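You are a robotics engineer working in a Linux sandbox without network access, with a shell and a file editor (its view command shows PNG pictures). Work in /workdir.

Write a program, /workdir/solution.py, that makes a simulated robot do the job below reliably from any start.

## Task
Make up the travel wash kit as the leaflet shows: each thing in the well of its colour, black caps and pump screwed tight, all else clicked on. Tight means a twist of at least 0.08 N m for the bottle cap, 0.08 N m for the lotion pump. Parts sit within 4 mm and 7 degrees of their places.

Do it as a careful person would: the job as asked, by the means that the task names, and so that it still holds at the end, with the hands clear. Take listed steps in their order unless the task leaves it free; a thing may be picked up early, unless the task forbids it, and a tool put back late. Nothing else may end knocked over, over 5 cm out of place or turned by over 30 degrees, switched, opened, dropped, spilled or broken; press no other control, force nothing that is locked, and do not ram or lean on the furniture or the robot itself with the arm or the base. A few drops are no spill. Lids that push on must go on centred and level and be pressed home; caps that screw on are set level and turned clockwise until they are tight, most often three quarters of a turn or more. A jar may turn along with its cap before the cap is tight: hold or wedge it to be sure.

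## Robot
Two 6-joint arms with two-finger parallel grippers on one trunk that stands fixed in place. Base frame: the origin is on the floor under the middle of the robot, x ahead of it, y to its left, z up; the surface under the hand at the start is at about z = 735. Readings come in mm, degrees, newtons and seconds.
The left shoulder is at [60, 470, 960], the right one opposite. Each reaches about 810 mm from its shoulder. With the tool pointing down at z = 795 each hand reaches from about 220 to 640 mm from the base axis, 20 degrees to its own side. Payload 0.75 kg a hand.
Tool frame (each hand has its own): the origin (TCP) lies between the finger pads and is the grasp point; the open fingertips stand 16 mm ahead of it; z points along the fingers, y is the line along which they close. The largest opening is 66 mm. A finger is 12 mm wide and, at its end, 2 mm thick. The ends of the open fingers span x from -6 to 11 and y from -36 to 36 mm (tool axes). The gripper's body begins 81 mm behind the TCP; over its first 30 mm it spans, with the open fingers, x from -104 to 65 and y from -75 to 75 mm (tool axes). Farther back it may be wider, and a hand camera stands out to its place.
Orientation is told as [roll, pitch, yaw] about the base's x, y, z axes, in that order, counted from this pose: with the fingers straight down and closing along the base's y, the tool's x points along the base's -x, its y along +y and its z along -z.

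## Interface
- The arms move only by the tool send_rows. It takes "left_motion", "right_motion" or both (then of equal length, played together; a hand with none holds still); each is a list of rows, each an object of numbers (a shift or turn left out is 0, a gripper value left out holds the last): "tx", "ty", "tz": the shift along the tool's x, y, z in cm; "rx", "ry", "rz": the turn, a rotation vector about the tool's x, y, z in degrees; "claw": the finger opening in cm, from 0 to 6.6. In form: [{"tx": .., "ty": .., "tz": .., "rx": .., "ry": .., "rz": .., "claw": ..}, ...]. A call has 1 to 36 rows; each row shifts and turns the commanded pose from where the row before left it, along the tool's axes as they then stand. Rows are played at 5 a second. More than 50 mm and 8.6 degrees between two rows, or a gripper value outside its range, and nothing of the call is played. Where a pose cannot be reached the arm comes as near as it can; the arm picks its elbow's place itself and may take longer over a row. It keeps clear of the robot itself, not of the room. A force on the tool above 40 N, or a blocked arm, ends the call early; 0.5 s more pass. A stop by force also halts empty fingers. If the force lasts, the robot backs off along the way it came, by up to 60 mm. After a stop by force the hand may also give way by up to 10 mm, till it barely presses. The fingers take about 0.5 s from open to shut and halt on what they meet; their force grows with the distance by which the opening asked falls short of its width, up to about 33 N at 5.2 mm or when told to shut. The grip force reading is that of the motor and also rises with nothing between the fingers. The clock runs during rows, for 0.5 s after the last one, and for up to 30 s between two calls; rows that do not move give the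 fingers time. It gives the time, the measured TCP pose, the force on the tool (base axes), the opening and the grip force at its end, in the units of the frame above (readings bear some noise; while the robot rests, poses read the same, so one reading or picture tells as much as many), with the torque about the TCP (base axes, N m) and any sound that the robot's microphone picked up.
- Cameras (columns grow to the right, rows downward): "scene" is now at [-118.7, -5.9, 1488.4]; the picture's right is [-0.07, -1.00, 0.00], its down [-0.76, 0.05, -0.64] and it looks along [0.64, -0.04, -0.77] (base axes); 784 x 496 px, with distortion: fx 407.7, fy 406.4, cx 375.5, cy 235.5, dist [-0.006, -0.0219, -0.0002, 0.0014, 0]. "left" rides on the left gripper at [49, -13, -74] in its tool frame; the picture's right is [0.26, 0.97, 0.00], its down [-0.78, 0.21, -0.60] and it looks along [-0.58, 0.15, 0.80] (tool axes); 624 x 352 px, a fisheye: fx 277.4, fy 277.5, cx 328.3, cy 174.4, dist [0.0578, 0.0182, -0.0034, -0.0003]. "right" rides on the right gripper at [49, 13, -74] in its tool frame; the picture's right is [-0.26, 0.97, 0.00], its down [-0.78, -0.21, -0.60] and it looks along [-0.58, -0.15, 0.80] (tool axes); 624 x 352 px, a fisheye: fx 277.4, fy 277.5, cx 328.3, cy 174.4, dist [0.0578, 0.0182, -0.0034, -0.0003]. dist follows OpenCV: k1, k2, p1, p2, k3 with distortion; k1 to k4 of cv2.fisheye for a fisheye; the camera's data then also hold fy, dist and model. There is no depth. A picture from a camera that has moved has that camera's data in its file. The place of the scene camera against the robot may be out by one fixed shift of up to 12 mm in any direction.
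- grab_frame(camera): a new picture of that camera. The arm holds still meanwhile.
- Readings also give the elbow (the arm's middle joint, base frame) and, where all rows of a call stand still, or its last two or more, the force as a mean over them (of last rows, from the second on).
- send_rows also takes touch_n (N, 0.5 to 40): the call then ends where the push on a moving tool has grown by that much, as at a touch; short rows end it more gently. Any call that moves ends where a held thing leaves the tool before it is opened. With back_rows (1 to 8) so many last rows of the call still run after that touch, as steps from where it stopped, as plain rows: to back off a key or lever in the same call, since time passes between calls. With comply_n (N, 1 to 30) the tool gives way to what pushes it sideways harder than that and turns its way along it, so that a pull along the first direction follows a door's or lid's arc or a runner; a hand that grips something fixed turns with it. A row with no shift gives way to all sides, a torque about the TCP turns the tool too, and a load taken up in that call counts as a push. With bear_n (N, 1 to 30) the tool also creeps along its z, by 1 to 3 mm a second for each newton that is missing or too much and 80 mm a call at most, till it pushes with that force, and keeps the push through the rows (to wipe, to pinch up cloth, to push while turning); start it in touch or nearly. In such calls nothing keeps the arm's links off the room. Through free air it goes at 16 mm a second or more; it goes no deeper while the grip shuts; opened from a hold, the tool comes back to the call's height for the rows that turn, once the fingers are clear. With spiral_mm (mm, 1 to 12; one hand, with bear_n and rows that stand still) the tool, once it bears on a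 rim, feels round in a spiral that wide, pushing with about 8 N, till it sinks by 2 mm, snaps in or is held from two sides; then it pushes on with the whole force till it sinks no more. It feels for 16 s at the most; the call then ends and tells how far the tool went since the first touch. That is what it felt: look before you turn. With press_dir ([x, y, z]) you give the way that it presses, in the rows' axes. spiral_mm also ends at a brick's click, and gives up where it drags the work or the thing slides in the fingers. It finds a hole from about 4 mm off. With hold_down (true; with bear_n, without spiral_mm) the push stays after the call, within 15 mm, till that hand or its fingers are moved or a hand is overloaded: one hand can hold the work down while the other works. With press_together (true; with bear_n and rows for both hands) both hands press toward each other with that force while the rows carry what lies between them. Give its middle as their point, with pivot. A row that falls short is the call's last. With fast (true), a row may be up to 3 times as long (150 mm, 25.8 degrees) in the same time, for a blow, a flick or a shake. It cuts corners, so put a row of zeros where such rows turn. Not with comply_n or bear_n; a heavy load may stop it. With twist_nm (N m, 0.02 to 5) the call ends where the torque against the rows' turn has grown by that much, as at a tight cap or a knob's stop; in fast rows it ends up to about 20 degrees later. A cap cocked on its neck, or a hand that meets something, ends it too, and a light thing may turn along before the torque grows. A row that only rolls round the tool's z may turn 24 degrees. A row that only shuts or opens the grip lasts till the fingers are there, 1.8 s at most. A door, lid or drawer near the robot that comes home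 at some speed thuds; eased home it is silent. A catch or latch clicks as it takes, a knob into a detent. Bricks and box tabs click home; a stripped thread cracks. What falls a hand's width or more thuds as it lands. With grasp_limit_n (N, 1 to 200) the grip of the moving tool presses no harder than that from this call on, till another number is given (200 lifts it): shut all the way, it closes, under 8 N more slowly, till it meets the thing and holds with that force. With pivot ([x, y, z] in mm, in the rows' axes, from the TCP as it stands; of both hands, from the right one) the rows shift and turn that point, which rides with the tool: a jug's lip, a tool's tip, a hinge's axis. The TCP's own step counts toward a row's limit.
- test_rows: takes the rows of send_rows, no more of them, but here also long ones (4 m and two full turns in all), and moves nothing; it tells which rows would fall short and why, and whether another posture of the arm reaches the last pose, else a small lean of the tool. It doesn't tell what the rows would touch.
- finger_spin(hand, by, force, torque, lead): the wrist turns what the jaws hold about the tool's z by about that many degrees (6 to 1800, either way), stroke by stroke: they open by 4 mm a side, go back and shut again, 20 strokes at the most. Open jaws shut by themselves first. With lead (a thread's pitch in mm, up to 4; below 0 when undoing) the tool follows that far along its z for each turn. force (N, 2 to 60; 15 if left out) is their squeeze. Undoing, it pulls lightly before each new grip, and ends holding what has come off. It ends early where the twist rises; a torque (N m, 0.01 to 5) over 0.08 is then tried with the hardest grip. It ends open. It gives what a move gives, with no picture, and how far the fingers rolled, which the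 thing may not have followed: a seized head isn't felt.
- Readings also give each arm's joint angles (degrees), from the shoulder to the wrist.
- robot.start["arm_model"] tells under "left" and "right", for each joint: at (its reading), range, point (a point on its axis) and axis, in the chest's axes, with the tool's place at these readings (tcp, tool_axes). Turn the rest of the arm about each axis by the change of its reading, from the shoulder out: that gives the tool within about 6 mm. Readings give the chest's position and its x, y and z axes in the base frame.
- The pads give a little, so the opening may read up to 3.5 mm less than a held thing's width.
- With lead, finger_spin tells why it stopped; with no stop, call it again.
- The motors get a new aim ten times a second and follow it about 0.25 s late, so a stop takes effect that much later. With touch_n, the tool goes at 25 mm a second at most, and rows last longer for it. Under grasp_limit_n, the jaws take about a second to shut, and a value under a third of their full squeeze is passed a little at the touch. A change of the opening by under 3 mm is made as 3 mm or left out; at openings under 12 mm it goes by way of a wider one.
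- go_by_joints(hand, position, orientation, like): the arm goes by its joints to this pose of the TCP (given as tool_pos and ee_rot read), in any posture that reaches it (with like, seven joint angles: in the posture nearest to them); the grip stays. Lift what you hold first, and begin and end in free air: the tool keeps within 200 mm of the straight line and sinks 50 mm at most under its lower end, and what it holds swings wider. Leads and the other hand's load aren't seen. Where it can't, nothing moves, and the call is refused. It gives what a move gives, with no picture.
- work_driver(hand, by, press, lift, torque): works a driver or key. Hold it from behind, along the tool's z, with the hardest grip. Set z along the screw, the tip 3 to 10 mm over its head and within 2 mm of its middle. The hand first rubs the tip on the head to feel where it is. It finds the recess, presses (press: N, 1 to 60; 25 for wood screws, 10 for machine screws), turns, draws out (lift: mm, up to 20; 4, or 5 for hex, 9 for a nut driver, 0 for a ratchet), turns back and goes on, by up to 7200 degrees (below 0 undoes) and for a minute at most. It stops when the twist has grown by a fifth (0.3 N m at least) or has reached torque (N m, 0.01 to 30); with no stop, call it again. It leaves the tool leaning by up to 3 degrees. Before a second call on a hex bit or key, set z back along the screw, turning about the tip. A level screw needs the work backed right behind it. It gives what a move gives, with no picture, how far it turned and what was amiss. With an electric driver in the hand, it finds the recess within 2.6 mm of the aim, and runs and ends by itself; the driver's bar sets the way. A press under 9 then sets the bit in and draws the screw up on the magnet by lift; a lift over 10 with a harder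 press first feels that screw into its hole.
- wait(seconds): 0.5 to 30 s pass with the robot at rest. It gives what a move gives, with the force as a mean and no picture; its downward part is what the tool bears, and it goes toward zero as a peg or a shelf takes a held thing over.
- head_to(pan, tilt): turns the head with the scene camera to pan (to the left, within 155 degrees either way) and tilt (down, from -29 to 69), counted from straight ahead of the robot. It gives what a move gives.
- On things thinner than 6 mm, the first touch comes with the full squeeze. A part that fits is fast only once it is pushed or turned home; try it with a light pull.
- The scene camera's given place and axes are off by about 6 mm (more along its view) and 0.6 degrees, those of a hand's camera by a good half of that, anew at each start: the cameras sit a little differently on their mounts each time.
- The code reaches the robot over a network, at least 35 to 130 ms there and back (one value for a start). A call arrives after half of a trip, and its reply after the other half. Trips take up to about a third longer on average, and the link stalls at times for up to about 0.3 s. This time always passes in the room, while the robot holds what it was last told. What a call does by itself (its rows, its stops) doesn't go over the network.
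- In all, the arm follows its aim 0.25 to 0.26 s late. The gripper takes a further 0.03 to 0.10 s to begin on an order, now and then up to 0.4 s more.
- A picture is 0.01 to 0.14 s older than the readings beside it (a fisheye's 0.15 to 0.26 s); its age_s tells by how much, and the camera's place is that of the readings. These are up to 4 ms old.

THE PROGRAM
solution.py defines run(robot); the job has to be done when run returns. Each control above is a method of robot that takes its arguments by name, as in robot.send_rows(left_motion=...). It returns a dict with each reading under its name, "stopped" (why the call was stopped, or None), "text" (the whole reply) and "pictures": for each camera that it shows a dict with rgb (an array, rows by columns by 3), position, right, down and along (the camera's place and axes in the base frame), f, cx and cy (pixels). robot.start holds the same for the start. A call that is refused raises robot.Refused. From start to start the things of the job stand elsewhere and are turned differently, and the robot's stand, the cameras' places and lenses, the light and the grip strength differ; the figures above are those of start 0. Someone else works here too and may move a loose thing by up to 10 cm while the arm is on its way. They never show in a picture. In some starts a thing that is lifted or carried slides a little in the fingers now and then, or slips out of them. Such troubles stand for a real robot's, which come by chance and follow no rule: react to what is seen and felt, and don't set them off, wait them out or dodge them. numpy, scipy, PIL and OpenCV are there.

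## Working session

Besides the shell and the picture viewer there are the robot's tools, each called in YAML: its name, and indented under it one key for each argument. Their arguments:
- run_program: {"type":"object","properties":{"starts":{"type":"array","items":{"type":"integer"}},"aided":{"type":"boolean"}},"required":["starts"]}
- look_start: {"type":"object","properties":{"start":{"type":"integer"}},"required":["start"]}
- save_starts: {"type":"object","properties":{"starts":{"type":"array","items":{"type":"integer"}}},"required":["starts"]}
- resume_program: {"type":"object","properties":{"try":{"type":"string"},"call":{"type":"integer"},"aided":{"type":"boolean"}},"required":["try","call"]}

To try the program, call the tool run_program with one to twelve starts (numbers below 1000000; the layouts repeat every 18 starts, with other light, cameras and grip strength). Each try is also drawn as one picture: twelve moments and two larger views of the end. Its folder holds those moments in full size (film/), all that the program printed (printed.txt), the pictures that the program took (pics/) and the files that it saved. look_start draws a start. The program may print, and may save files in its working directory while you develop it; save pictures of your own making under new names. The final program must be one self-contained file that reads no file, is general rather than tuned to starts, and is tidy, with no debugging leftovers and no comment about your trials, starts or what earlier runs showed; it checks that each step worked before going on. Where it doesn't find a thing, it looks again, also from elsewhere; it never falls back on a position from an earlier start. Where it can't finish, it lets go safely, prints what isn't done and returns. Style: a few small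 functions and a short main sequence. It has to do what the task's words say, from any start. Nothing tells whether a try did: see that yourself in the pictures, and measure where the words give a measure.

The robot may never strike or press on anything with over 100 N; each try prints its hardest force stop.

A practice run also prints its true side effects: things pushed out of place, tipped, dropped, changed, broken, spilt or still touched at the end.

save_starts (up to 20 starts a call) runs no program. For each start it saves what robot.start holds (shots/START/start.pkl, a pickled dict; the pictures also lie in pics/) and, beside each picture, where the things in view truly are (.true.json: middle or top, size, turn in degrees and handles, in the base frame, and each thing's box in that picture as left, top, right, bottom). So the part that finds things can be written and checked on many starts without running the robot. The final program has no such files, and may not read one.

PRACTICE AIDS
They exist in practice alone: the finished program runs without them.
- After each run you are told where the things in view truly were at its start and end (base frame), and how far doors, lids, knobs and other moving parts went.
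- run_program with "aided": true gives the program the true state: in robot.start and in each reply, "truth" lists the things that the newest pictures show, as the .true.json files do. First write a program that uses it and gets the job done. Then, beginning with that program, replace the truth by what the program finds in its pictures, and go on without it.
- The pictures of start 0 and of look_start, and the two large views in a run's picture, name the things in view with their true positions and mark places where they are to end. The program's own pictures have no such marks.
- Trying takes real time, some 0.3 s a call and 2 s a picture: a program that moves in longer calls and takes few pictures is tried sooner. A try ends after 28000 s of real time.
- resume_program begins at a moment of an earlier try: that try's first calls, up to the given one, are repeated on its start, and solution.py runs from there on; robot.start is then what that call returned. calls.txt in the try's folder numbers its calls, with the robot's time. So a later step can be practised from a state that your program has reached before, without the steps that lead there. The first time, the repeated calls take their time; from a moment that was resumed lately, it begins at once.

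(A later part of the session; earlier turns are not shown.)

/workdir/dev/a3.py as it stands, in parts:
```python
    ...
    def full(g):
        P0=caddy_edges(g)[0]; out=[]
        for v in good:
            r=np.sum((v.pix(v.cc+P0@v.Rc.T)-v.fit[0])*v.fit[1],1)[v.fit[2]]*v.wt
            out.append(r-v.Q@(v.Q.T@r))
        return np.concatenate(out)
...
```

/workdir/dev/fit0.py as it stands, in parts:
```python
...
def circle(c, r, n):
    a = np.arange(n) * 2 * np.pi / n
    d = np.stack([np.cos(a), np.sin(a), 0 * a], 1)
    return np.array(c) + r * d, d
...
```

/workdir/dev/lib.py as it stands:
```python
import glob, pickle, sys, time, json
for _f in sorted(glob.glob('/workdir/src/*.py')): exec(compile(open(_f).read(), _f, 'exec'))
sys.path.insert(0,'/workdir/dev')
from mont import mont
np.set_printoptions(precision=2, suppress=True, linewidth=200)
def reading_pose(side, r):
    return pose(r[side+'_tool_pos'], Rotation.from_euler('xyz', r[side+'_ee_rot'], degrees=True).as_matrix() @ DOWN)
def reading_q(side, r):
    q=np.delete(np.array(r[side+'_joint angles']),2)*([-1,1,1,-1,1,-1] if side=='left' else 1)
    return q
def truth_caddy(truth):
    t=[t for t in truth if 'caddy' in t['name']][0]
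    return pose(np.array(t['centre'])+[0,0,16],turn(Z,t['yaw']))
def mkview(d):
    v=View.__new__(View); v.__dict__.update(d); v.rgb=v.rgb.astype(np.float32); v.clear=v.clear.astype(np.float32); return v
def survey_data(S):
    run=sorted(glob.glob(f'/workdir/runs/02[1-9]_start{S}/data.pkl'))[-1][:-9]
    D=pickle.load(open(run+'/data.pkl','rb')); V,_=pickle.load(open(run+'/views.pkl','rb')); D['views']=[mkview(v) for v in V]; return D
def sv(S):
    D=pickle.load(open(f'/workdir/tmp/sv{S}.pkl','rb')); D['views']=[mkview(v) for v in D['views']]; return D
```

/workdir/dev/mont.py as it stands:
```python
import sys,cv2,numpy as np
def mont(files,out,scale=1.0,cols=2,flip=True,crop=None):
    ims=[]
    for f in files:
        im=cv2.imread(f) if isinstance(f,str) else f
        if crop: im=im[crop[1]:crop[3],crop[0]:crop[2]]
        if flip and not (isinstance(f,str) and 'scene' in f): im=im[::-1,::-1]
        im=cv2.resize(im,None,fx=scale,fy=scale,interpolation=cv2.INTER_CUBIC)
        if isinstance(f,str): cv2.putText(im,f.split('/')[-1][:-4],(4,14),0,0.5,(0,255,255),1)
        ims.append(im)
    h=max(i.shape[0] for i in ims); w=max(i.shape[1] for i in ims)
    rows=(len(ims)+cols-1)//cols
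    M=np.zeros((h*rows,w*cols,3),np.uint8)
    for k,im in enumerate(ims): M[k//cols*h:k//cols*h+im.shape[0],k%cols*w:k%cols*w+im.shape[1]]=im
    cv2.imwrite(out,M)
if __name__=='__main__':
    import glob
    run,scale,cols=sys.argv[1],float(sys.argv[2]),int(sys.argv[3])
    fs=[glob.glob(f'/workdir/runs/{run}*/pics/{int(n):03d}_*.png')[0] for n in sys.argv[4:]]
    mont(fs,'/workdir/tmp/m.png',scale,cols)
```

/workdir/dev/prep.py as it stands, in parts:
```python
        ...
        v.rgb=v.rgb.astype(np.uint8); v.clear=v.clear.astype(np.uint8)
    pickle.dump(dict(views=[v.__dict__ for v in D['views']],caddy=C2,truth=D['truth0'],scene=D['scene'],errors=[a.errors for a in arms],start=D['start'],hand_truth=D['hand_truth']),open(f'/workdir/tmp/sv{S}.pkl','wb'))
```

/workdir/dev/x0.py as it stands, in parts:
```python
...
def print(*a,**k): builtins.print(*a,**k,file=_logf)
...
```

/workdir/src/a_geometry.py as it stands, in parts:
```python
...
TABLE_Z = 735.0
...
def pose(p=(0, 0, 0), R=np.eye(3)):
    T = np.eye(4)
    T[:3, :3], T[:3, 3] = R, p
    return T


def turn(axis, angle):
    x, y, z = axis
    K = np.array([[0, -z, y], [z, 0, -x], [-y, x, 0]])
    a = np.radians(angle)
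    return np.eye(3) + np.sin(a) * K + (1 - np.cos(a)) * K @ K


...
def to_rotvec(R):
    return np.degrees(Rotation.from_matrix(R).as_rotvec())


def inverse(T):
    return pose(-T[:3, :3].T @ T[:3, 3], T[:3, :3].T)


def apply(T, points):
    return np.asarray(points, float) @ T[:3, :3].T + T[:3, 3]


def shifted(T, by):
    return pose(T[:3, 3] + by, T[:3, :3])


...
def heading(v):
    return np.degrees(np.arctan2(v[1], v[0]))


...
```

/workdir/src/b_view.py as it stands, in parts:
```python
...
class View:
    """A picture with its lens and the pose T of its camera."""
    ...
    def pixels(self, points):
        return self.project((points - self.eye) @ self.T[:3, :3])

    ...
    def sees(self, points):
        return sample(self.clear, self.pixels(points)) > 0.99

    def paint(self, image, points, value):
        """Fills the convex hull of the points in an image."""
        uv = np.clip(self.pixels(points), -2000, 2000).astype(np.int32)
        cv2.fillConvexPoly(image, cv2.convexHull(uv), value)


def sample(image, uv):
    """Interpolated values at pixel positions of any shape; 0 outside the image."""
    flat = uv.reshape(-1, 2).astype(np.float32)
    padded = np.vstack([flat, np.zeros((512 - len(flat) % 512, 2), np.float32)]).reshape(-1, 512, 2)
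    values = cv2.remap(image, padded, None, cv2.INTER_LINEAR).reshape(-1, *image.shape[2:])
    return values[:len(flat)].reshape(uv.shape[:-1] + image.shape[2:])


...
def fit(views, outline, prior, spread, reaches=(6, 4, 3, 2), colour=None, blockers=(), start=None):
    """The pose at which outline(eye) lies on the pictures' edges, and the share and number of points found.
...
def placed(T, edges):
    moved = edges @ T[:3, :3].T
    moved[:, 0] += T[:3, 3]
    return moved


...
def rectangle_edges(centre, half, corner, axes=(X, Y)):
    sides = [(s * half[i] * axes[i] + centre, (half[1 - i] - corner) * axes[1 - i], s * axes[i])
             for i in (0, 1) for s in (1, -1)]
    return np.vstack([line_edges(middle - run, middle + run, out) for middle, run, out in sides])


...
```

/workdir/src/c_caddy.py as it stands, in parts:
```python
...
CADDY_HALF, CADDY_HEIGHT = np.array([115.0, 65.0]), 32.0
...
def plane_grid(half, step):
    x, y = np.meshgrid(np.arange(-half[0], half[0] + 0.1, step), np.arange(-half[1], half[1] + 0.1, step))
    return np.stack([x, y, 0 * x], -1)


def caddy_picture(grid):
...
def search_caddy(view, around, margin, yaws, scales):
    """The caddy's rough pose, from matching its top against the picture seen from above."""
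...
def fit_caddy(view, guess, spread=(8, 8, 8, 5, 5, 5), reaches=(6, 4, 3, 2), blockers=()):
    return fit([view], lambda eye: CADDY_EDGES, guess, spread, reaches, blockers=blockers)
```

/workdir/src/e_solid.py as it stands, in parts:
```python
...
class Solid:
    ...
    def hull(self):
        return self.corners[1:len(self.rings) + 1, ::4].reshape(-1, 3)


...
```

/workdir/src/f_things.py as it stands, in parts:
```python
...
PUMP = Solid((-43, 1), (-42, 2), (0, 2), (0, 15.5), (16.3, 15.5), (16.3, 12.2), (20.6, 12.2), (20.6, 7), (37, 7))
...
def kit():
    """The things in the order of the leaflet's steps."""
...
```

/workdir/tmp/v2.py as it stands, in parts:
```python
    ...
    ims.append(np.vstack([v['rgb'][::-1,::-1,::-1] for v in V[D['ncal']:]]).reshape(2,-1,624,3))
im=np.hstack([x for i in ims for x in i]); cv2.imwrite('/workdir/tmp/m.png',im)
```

```bash
cd /workdir && cat > tmp/v4.py <<'E'
import sys,pickle; sys.path.insert(0,'/workdir/dev')
from lib import *
ims=[]
for S in range(18,27):
    D=sv(S); v=View(D['scene'][1][0]); t=time.time()
    G=search_caddy(v,pose([480,0,767],turn(Z,-90)),220,range(-20,21,4),(1,))
    T,share,n=fit_caddy(v,G,(8,8,8,.6,.6,3),(4,3,2,2)); C=truth_caddy(D['truth'])
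    print(S,(T-C)[:3,3],to_rotvec(T[:3,:3]@C[:3,:3].T),round(share,2),n,round(time.time()-t,2))
    v.T=C@inverse(T)@v.T
    if S in (18,20,21,23,24,26):
        g=plane_grid((330,600),1.5)+[500,150,735]; im=sample(v.rgb,v.pixels(g)).transpose(1,0,2)[::-1,::-1,::-1].astype(np.uint8).copy()
        for x in range(200,801,100): cv2.putText(im,str(x),(0,int((830-x)/1.5)+4),0,.4,(0,255,255)); im[int((830-x)/1.5),::4]=(0,255,255)
        for y in range(-400,701,100): cv2.putText(im,str(y),(int((750-y)/1.5)-10,436),0,.4,(0,255,255)); im[::4,int((750-y)/1.5)]=(0,255,255)
        ims.append(im)
cv2.imwrite('/workdir/tmp/m.png',np.vstack([np.hstack(ims[i:i+2]) for i in (0,2,4)]))
E
python3 tmp/v4.py
```

```text
18 [-1.89  0.8   0.93] [-0.11  0.07  0.23] 0.95 446 0.21
19 [-0.48 -5.76 15.26] [-0.05 -0.64 -0.32] 0.93 439 0.2
20 [-3.23 -8.59 -1.91] [-0.32 -0.05  1.04] 0.94 441 0.18
21 [11.78  7.23  1.16] [-0.18 -0.33  0.25] 0.91 426 0.19
22 [11.4   8.53  3.53] [ 0.57 -0.14  0.33] 0.94 441 0.19
23 [ 2.86 -1.77 -1.59] [0.25 0.25 0.88] 0.94 444 0.19
24 [-3.34  4.71 -4.7 ] [ 0.25 -0.19 -0.77] 0.93 437 0.19
25 [-14.34   8.16  14.58] [ 0.64 -0.16 -0.25] 0.97 454 0.19
26 [-10.84   8.98   9.07] [0.41 0.03 0.39] 0.94 444 0.19
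```

View /workdir/tmp/m.png

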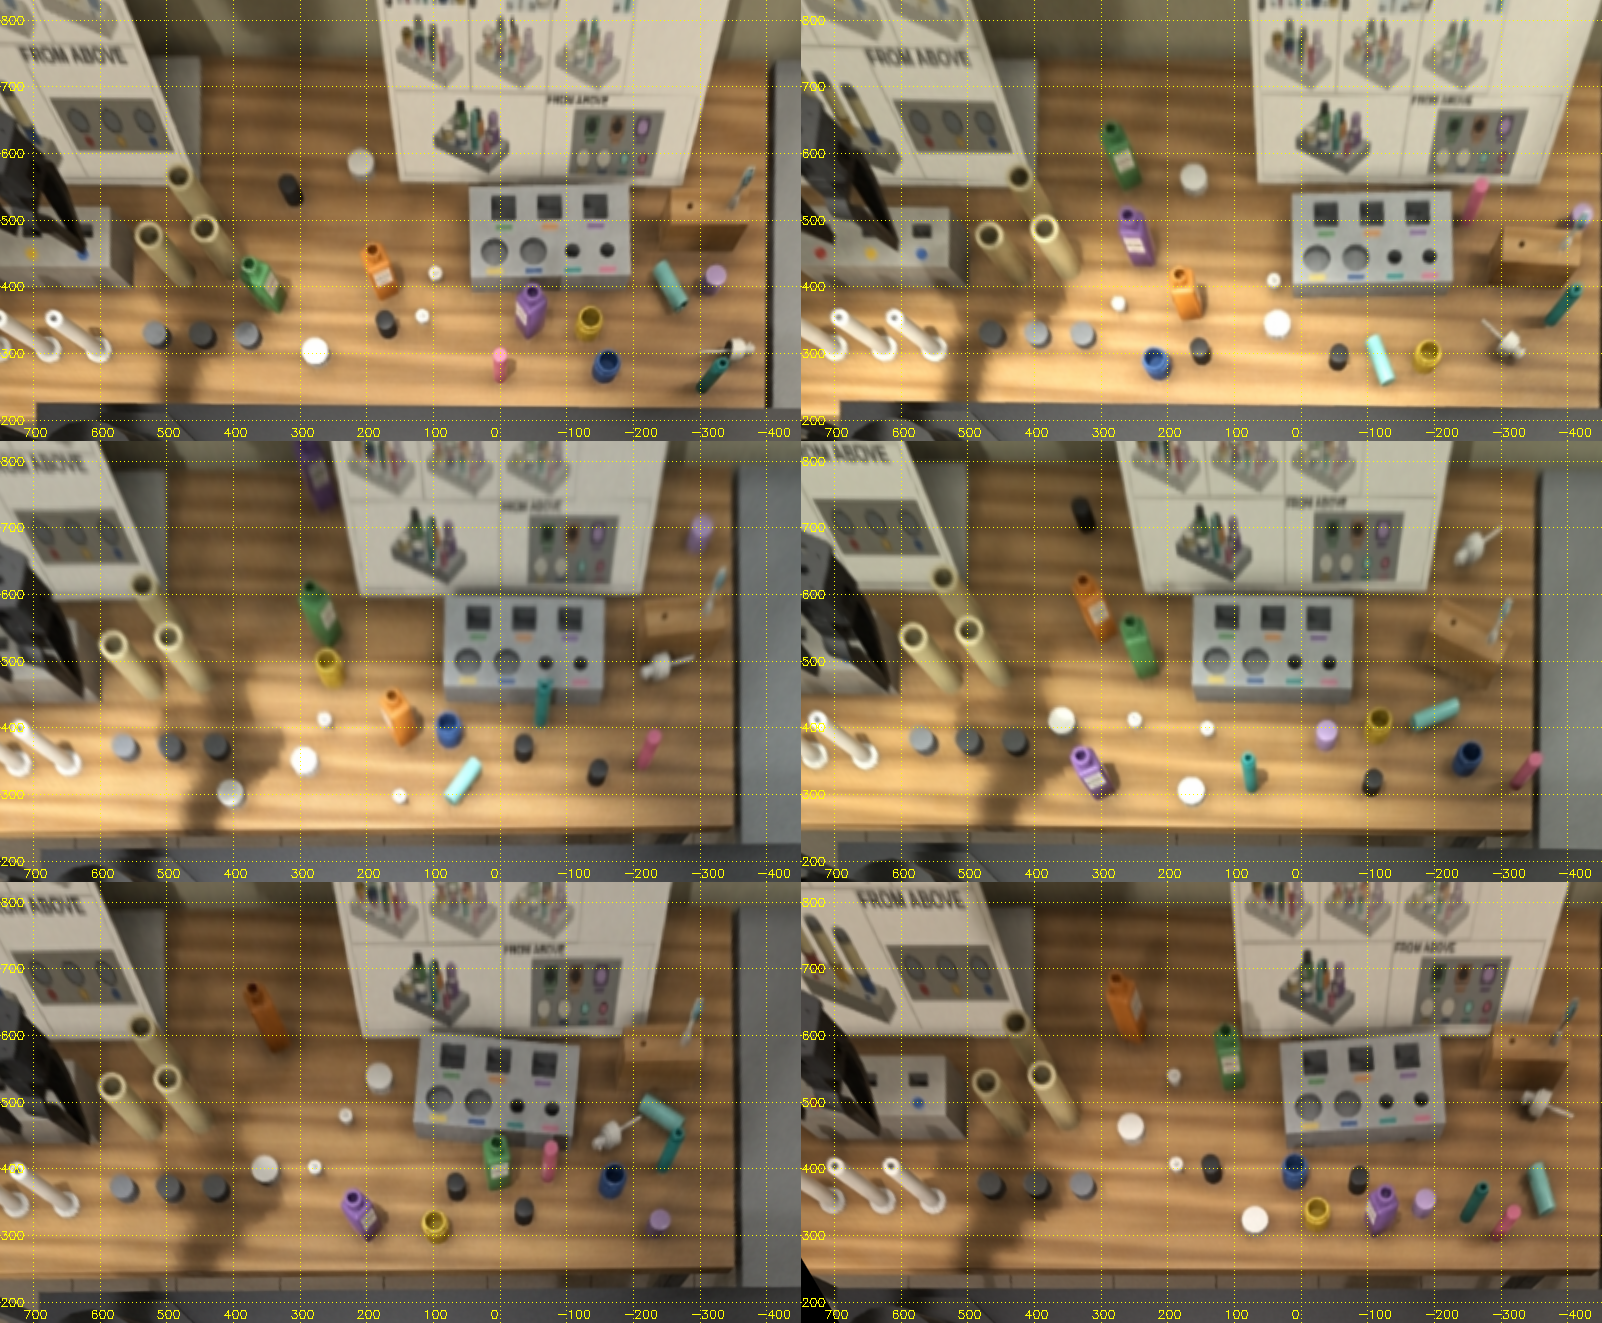

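```bash
cd /workdir && cat >> dev/lib.py <<'E'
def reg_scene(D,k=1,C=None):
    v=View(D['scene'][k][0])
    G=search_caddy(v,pose([480,0,767],turn(Z,-90)),220,range(-20,21,4),(1,))
    T,share,n=fit_caddy(v,G,(8,8,8,.6,.6,3),(4,3,2,2)); v.T=(D['caddy'] if C is None else C)@inverse(T)@v.T; return v
def overlay(v,edges,scale=2,colour=(255,0,0),im=None):
    if im is None: im=cv2.resize(np.clip((v.rgb[...,::-1]/255)**.8*255,0,255).astype(np.uint8),None,fx=scale,fy=scale,interpolation=cv2.INTER_CUBIC)
    for u in v.pixels(edges[:,0])*scale+(scale-1)/2: cv2.circle(im,(int(u[0]*16),int(u[1]*16)),12,colour,-1,cv2.LINE_AA,4)
    return im
E
cat > tmp/v5.py <<'E'
import sys,pickle; sys.path.insert(0,'/workdir/dev')
from lib import *
ims=[]
for S,x0,y0 in ((18,555,-62),(20,555,-145),(21,600,-2),(23,602,22),(24,600,-5),(26,600,-120)):
    D=sv(S); C=truth_caddy(D['truth']); v=reg_scene(D,1,C)
    best=[]
    for W,H in ((420,297),(420,280),(420,310)):
      for lean in (12,20,28):
        E=rectangle_edges(H/2*Y,(W/2,H/2),2)
        T,share,n=fit([v],lambda e:E,pose([x0,y0,735],turn(Z,-90)@turn(X,90-lean)),(20,.01,.01,10,.01,.01),(10,6,4,3,2))
        T,share,n=fit([v],lambda e:E,T,(5,1,5,5,1,1),(4,3,2))
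        best.append((share,W,H,T))
    for H in (297,280,310):
        b=max((b for b in best if b[2]==H),key=lambda b:b[0]); T=b[3]; print(S,round(b[0],2),b[1:3],T[:3,3],round(np.degrees(np.arccos(T[2,1])),1),round(heading(T[:3,0]),1))
    b=max(best,key=lambda b:b[0])
    E=rectangle_edges(b[2]/2*Y,(b[1]/2,b[2]/2),2)
    im=overlay(v,placed(b[3],E)); im=overlay(v,placed(shifted(b[3],720*Y),E),im=im); ims.append(im[140:600,0:1200])
cv2.imwrite('/workdir/tmp/m.png',np.vstack(ims[:2]))
E
python3 tmp/v5.py
```

```text
18 0.91 (420, 297) [561.32 -61.65 733.51] 30.6 -90.6
18 0.8 (420, 280) [548.62 -59.95 738.41] 28.4 -91.1
18 0.85 (420, 310) [546.54 -59.56 736.46] 25.9 -91.2
20 0.98 (420, 297) [ 560.99 -146.9   733.65] 30.7 -90.0
20 0.83 (420, 280) [ 550.84 -144.11  737.23] 28.8 -91.1
20 0.83 (420, 310) [ 550.5  -142.74  735.08] 23.6 -90.4
21 0.91 (420, 297) [606.58  -0.93 733.37] 30.9 -88.9
21 0.83 (420, 280) [592.06   1.48 737.66] 29.0 -91.1
21 0.92 (420, 310) [588.67   0.98 736.85] 26.4 -91.4
23 0.95 (420, 297) [611.81  24.38 733.56] 30.1 -90.2
23 0.84 (420, 280) [596.33  26.53 736.11] 29.7 -92.1
23 0.91 (420, 310) [589.25  25.54 738.07] 28.1 -91.6
24 0.91 (420, 297) [605.42  -4.55 733.99] 30.6 -89.5
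24 0.72 (420, 280) [592.33  -4.04 738.53] 28.2 -89.7
24 0.8 (420, 310) [588.81  -3.55 736.9 ] 26.2 -90.8
26 0.92 (420, 297) [ 606.92 -124.75  734.01] 30.3 -89.2
26 0.75 (420, 280) [ 593.5  -121.73  737.84] 28.9 -90.6
26 0.79 (420, 310) [ 594.94 -121.48  735.11] 22.6 -89.1
```

View /workdir/tmp/m.png

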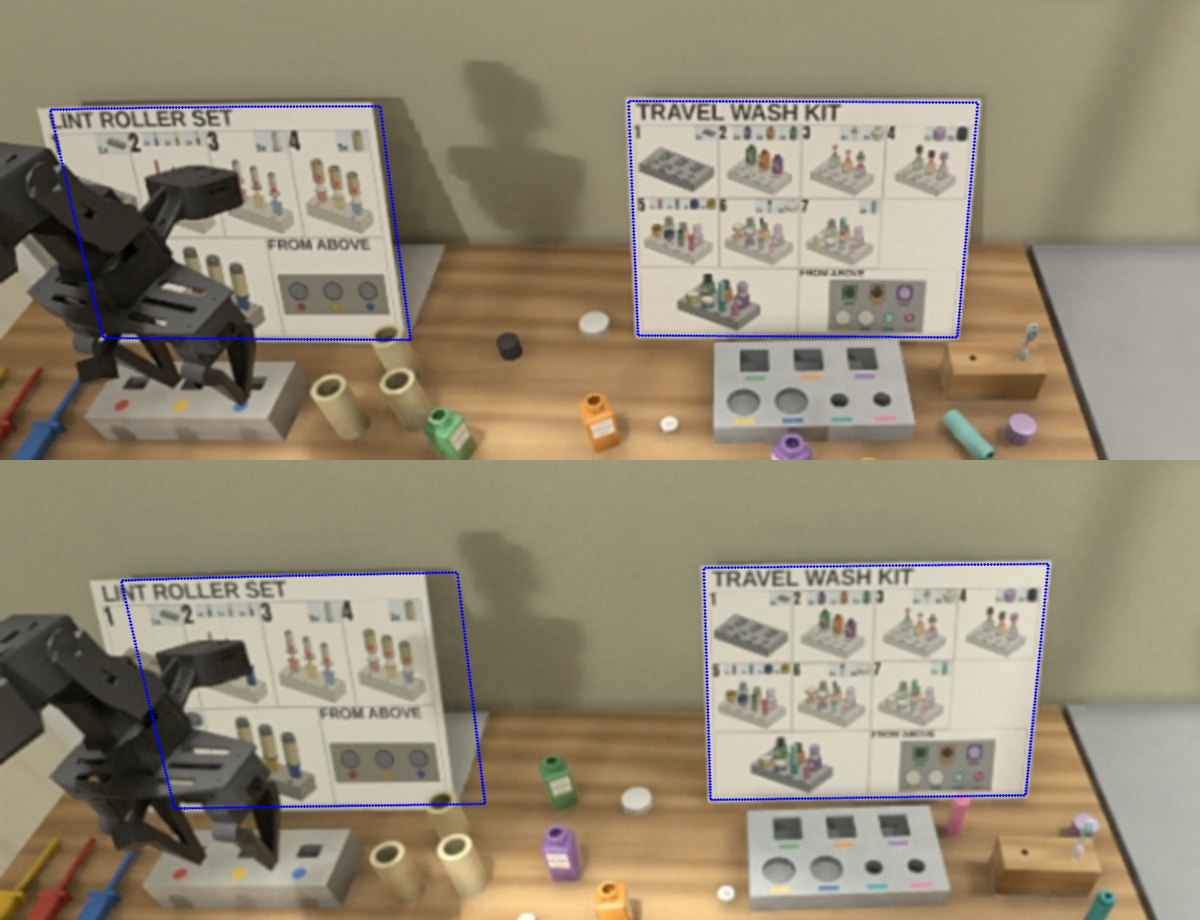

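```bash
cd /workdir && cat >> dev/lib.py <<'E'
def true_things(D):
    """things with true poses in the calibrated frame"""
    truth=list(D['truth'])
    for tr in [x[1] for x in D['scene']]+D['hand_truth']:
        for t in tr:
            if not any(t['name']==u['name'] and np.linalg.norm(np.subtract(t['centre'],u['centre']))<5 for u in truth): truth.append(t)
    things=kit(); used=set(); S=D['caddy']@inverse(truth_caddy(truth))
    for th in things:
        for i,t in enumerate(truth):
            if t['name']==th.name and i not in used:
                used.add(i); c=np.array(t['centre'])
                if t['tilt']>45: th.T=S@pose(c,turn(Z,t['yaw'])@turn(Y,90))@pose(-Z*(th.shape.low+th.shape.high)/2)
                else: th.T=S@pose([c[0],c[1],788 if 'head' in th.name else TABLE_Z],turn(Z,t['yaw']))
                th.truth=t; break
    return things
E
cat > tmp/v6.py <<'E'
import sys,pickle; sys.path.insert(0,'/workdir/dev')
from lib import *
P={}
g=plane_grid(CADDY_HALF-6,4.0); pic=caddy_picture(g); plain=g[cv2.erode((pic==1).all(2).astype(np.uint8),np.ones((3,3)))>0]
for S in range(18,27):
    D=sv(S); things=true_things(D); views=[reg_scene(D)]+D['views'][12:]
    for t in things:
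        if t.T is not None and ('brush' in t.name and 'handle' not in t.name): print(S,t.truth)
    def wb(vs):
        c=np.vstack([sample(v.rgb,v.pixels(apply(D['caddy'],plain)))[v.sees(apply(D['caddy'],plain))] for v in vs]); return np.median(c,0)
    W={'scene':wb(views[:1]),'left':wb(D['views'][:6]),'right':wb(D['views'][6:12])}; print(S,W)
    for v in views:
        w=W[getattr(v,'side','scene')]; taken=np.zeros(v.rgb.shape[:2],np.uint8)
        for t in things:
            if t.T is None: continue
            m=np.zeros(v.rgb.shape[:2],np.uint8); H=t.shape.hull()
            if t.shape is PUMP: H=H[(H[:,2]>=0)&(H[:,2]<17)]
            v.paint(m,apply(t.T,H),1); taken|=m
            m=cv2.erode(m,np.ones((5,5)))*(v.clear>.99); c=v.rgb[m>0]
            if len(c): P.setdefault(t.colour,[]).append(c[np.random.permutation(len(c))[:25]]/w)
        gg=apply(D['caddy'],plane_grid((250,40),12).reshape(-1,3)+[-50,-135,-32]); uv=v.pixels(gg); ok=v.sees(gg)&(sample(cv2.dilate(taken,np.ones((13,13))).astype(np.float32),uv)<.01)
        P.setdefault('wood',[]).append(sample(v.rgb,uv)[ok]/w)
im=np.full((900,1100,3),40,np.uint8)
cols=dict(wood=(60,110,150),green=(0,200,0),orange=(0,128,255),purple=(255,0,160),yellow=(0,255,255),blue=(255,60,0),teal=(160,160,0),pink=(150,100,255),lilac=(255,180,220),white=(255,255,255),black=(0,0,0),mint=(200,255,150))
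def feat(c):
    c=c+.04; n=c/c.max(-1,keepdims=True); return n[...,0]-(n[...,1]+n[...,2])/2,(n[...,1]-n[...,2])*.866
for k in cols:
    if k not in P: continue
    c=np.vstack(P[k]); a,b=feat(c); hue=np.degrees(np.arctan2(b,a)); hm=np.degrees(np.arctan2(b.mean(),a.mean())); hue=(hue-hm+180)%360-180+hm
    print(k,len(c),'hue',np.percentile(hue,[10,25,50,75,90]).round(0),'sat',np.percentile(np.hypot(a,b),[3,10,25,50,75,90,97]),'val',np.percentile(c.mean(1),[10,50,90]))
    for x,y in zip(a,b): cv2.circle(im,(int(550+x*550),int(450-y*550)),1,cols[k],-1)
cv2.imwrite('/workdir/tmp/m.png',im)
E
python3 tmp/v6.py
```

```text
18 {'scene': array([162.52, 160.37, 152.35], dtype=float32), 'left': array([172.16, 166.15, 153.78], dtype=float32), 'right': array([197.85, 188.03, 177.56], dtype=float32)}
19 {'scene': array([140.47, 137.51, 128.16], dtype=float32), 'left': array([169.54, 158.75, 146.96], dtype=float32), 'right': array([162.33, 158.44, 149.07], dtype=float32)}
20 {'scene': array([171.25, 172.67, 163.91], dtype=float32), 'left': array([167.  , 173.06, 171.52], dtype=float32), 'right': array([162.02, 163.46, 157.97], dtype=float32)}
21 {'scene': array([137.85, 142.25, 140.67], dtype=float32), 'left': array([166.34, 165.88, 160.59], dtype=float32), 'right': array([158.2 , 165.69, 163.87], dtype=float32)}
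22 {'scene': array([164.88, 154.8 , 135.7 ], dtype=float32), 'left': array([173.41, 176.92, 164.81], dtype=float32), 'right': array([160.  , 156.56, 143.5 ], dtype=float32)}
23 {'scene': array([147.33, 150.51, 141.89], dtype=float32), 'left': array([156.27, 151.97, 140.1 ], dtype=float32), 'right': array([163.06, 152.53, 135.88], dtype=float32)}
24 {'scene': array([132.03, 130.52, 125.98], dtype=float32), 'left': array([154.86, 146.76, 138.44], dtype=float32), 'right': array([166.5 , 157.97, 146.93], dtype=float32)}
25 {'scene': array([110.7 , 106.37,  93.59], dtype=float32), 'left': array([153.2 , 149.07, 134.56], dtype=float32), 'right': array([154.33, 147.47, 134.  ], dtype=float32)}
26 {'scene': array([141.9 , 136.72, 128.69], dtype=float32), 'left': array([164.05, 160.69, 154.96], dtype=float32), 'right': array([177.55, 164.  , 152.99], dtype=float32)}
wood 5528 hue [29. 30. 31. 32. 35.] sat [0.25 0.32 0.36 0.38 0.4  0.41 0.42] val [0.69 0.95 1.24]
green 916 hue [ 45.  78. 103. 116. 121.] sat [0.12 0.17 0.33 0.36 0.38 0.41 0.45] val [0.35 0.56 0.91]
orange 950 hue [25. 26. 27. 29. 32.] sat [0.18 0.37 0.56 0.64 0.67 0.7  0.74] val [0.42 0.7  1.09]
purple 800 hue [-89. -84. -67. -22.  15.] sat [0.08 0.14 0.27 0.31 0.33 0.35 0.39] val [0.37 0.68 1.22]
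yellow 775 hue [42. 43. 44. 46. 47.] sat [0.47 0.53 0.6  0.65 0.7  0.75 0.78] val [0.29 0.58 0.93]
blue 750 hue [-141. -140. -139. -136. -123.] sat [0.13 0.25 0.37 0.44 0.51 0.58 0.62] val [0.19 0.41 0.76]
teal 750 hue [147. 168. 174. 178. 179.] sat [0.19 0.26 0.38 0.49 0.56 0.61 0.72] val [0.34 0.49 0.73]
pink 724 hue [-19. -16. -11.  -7.  -1.] sat [0.11 0.29 0.38 0.42 0.44 0.45 0.47] val [0.58 0.79 1.11]
lilac 833 hue [-90. -85. -81. -58. -23.] sat [0.13 0.16 0.18 0.19 0.2  0.23 0.38] val [0.45 0.97 1.29]
white 3856 hue [-135.   -1.   31.   37.   43.] sat [0.01 0.02 0.04 0.06 0.09 0.15 0.29] val [0.69 1.23 1.61]
black 1525 hue [-106.  -34.   21.   29.   34.] sat [0.01 0.01 0.02 0.07 0.21 0.33 0.41] val [0.19 0.4  0.64]
```

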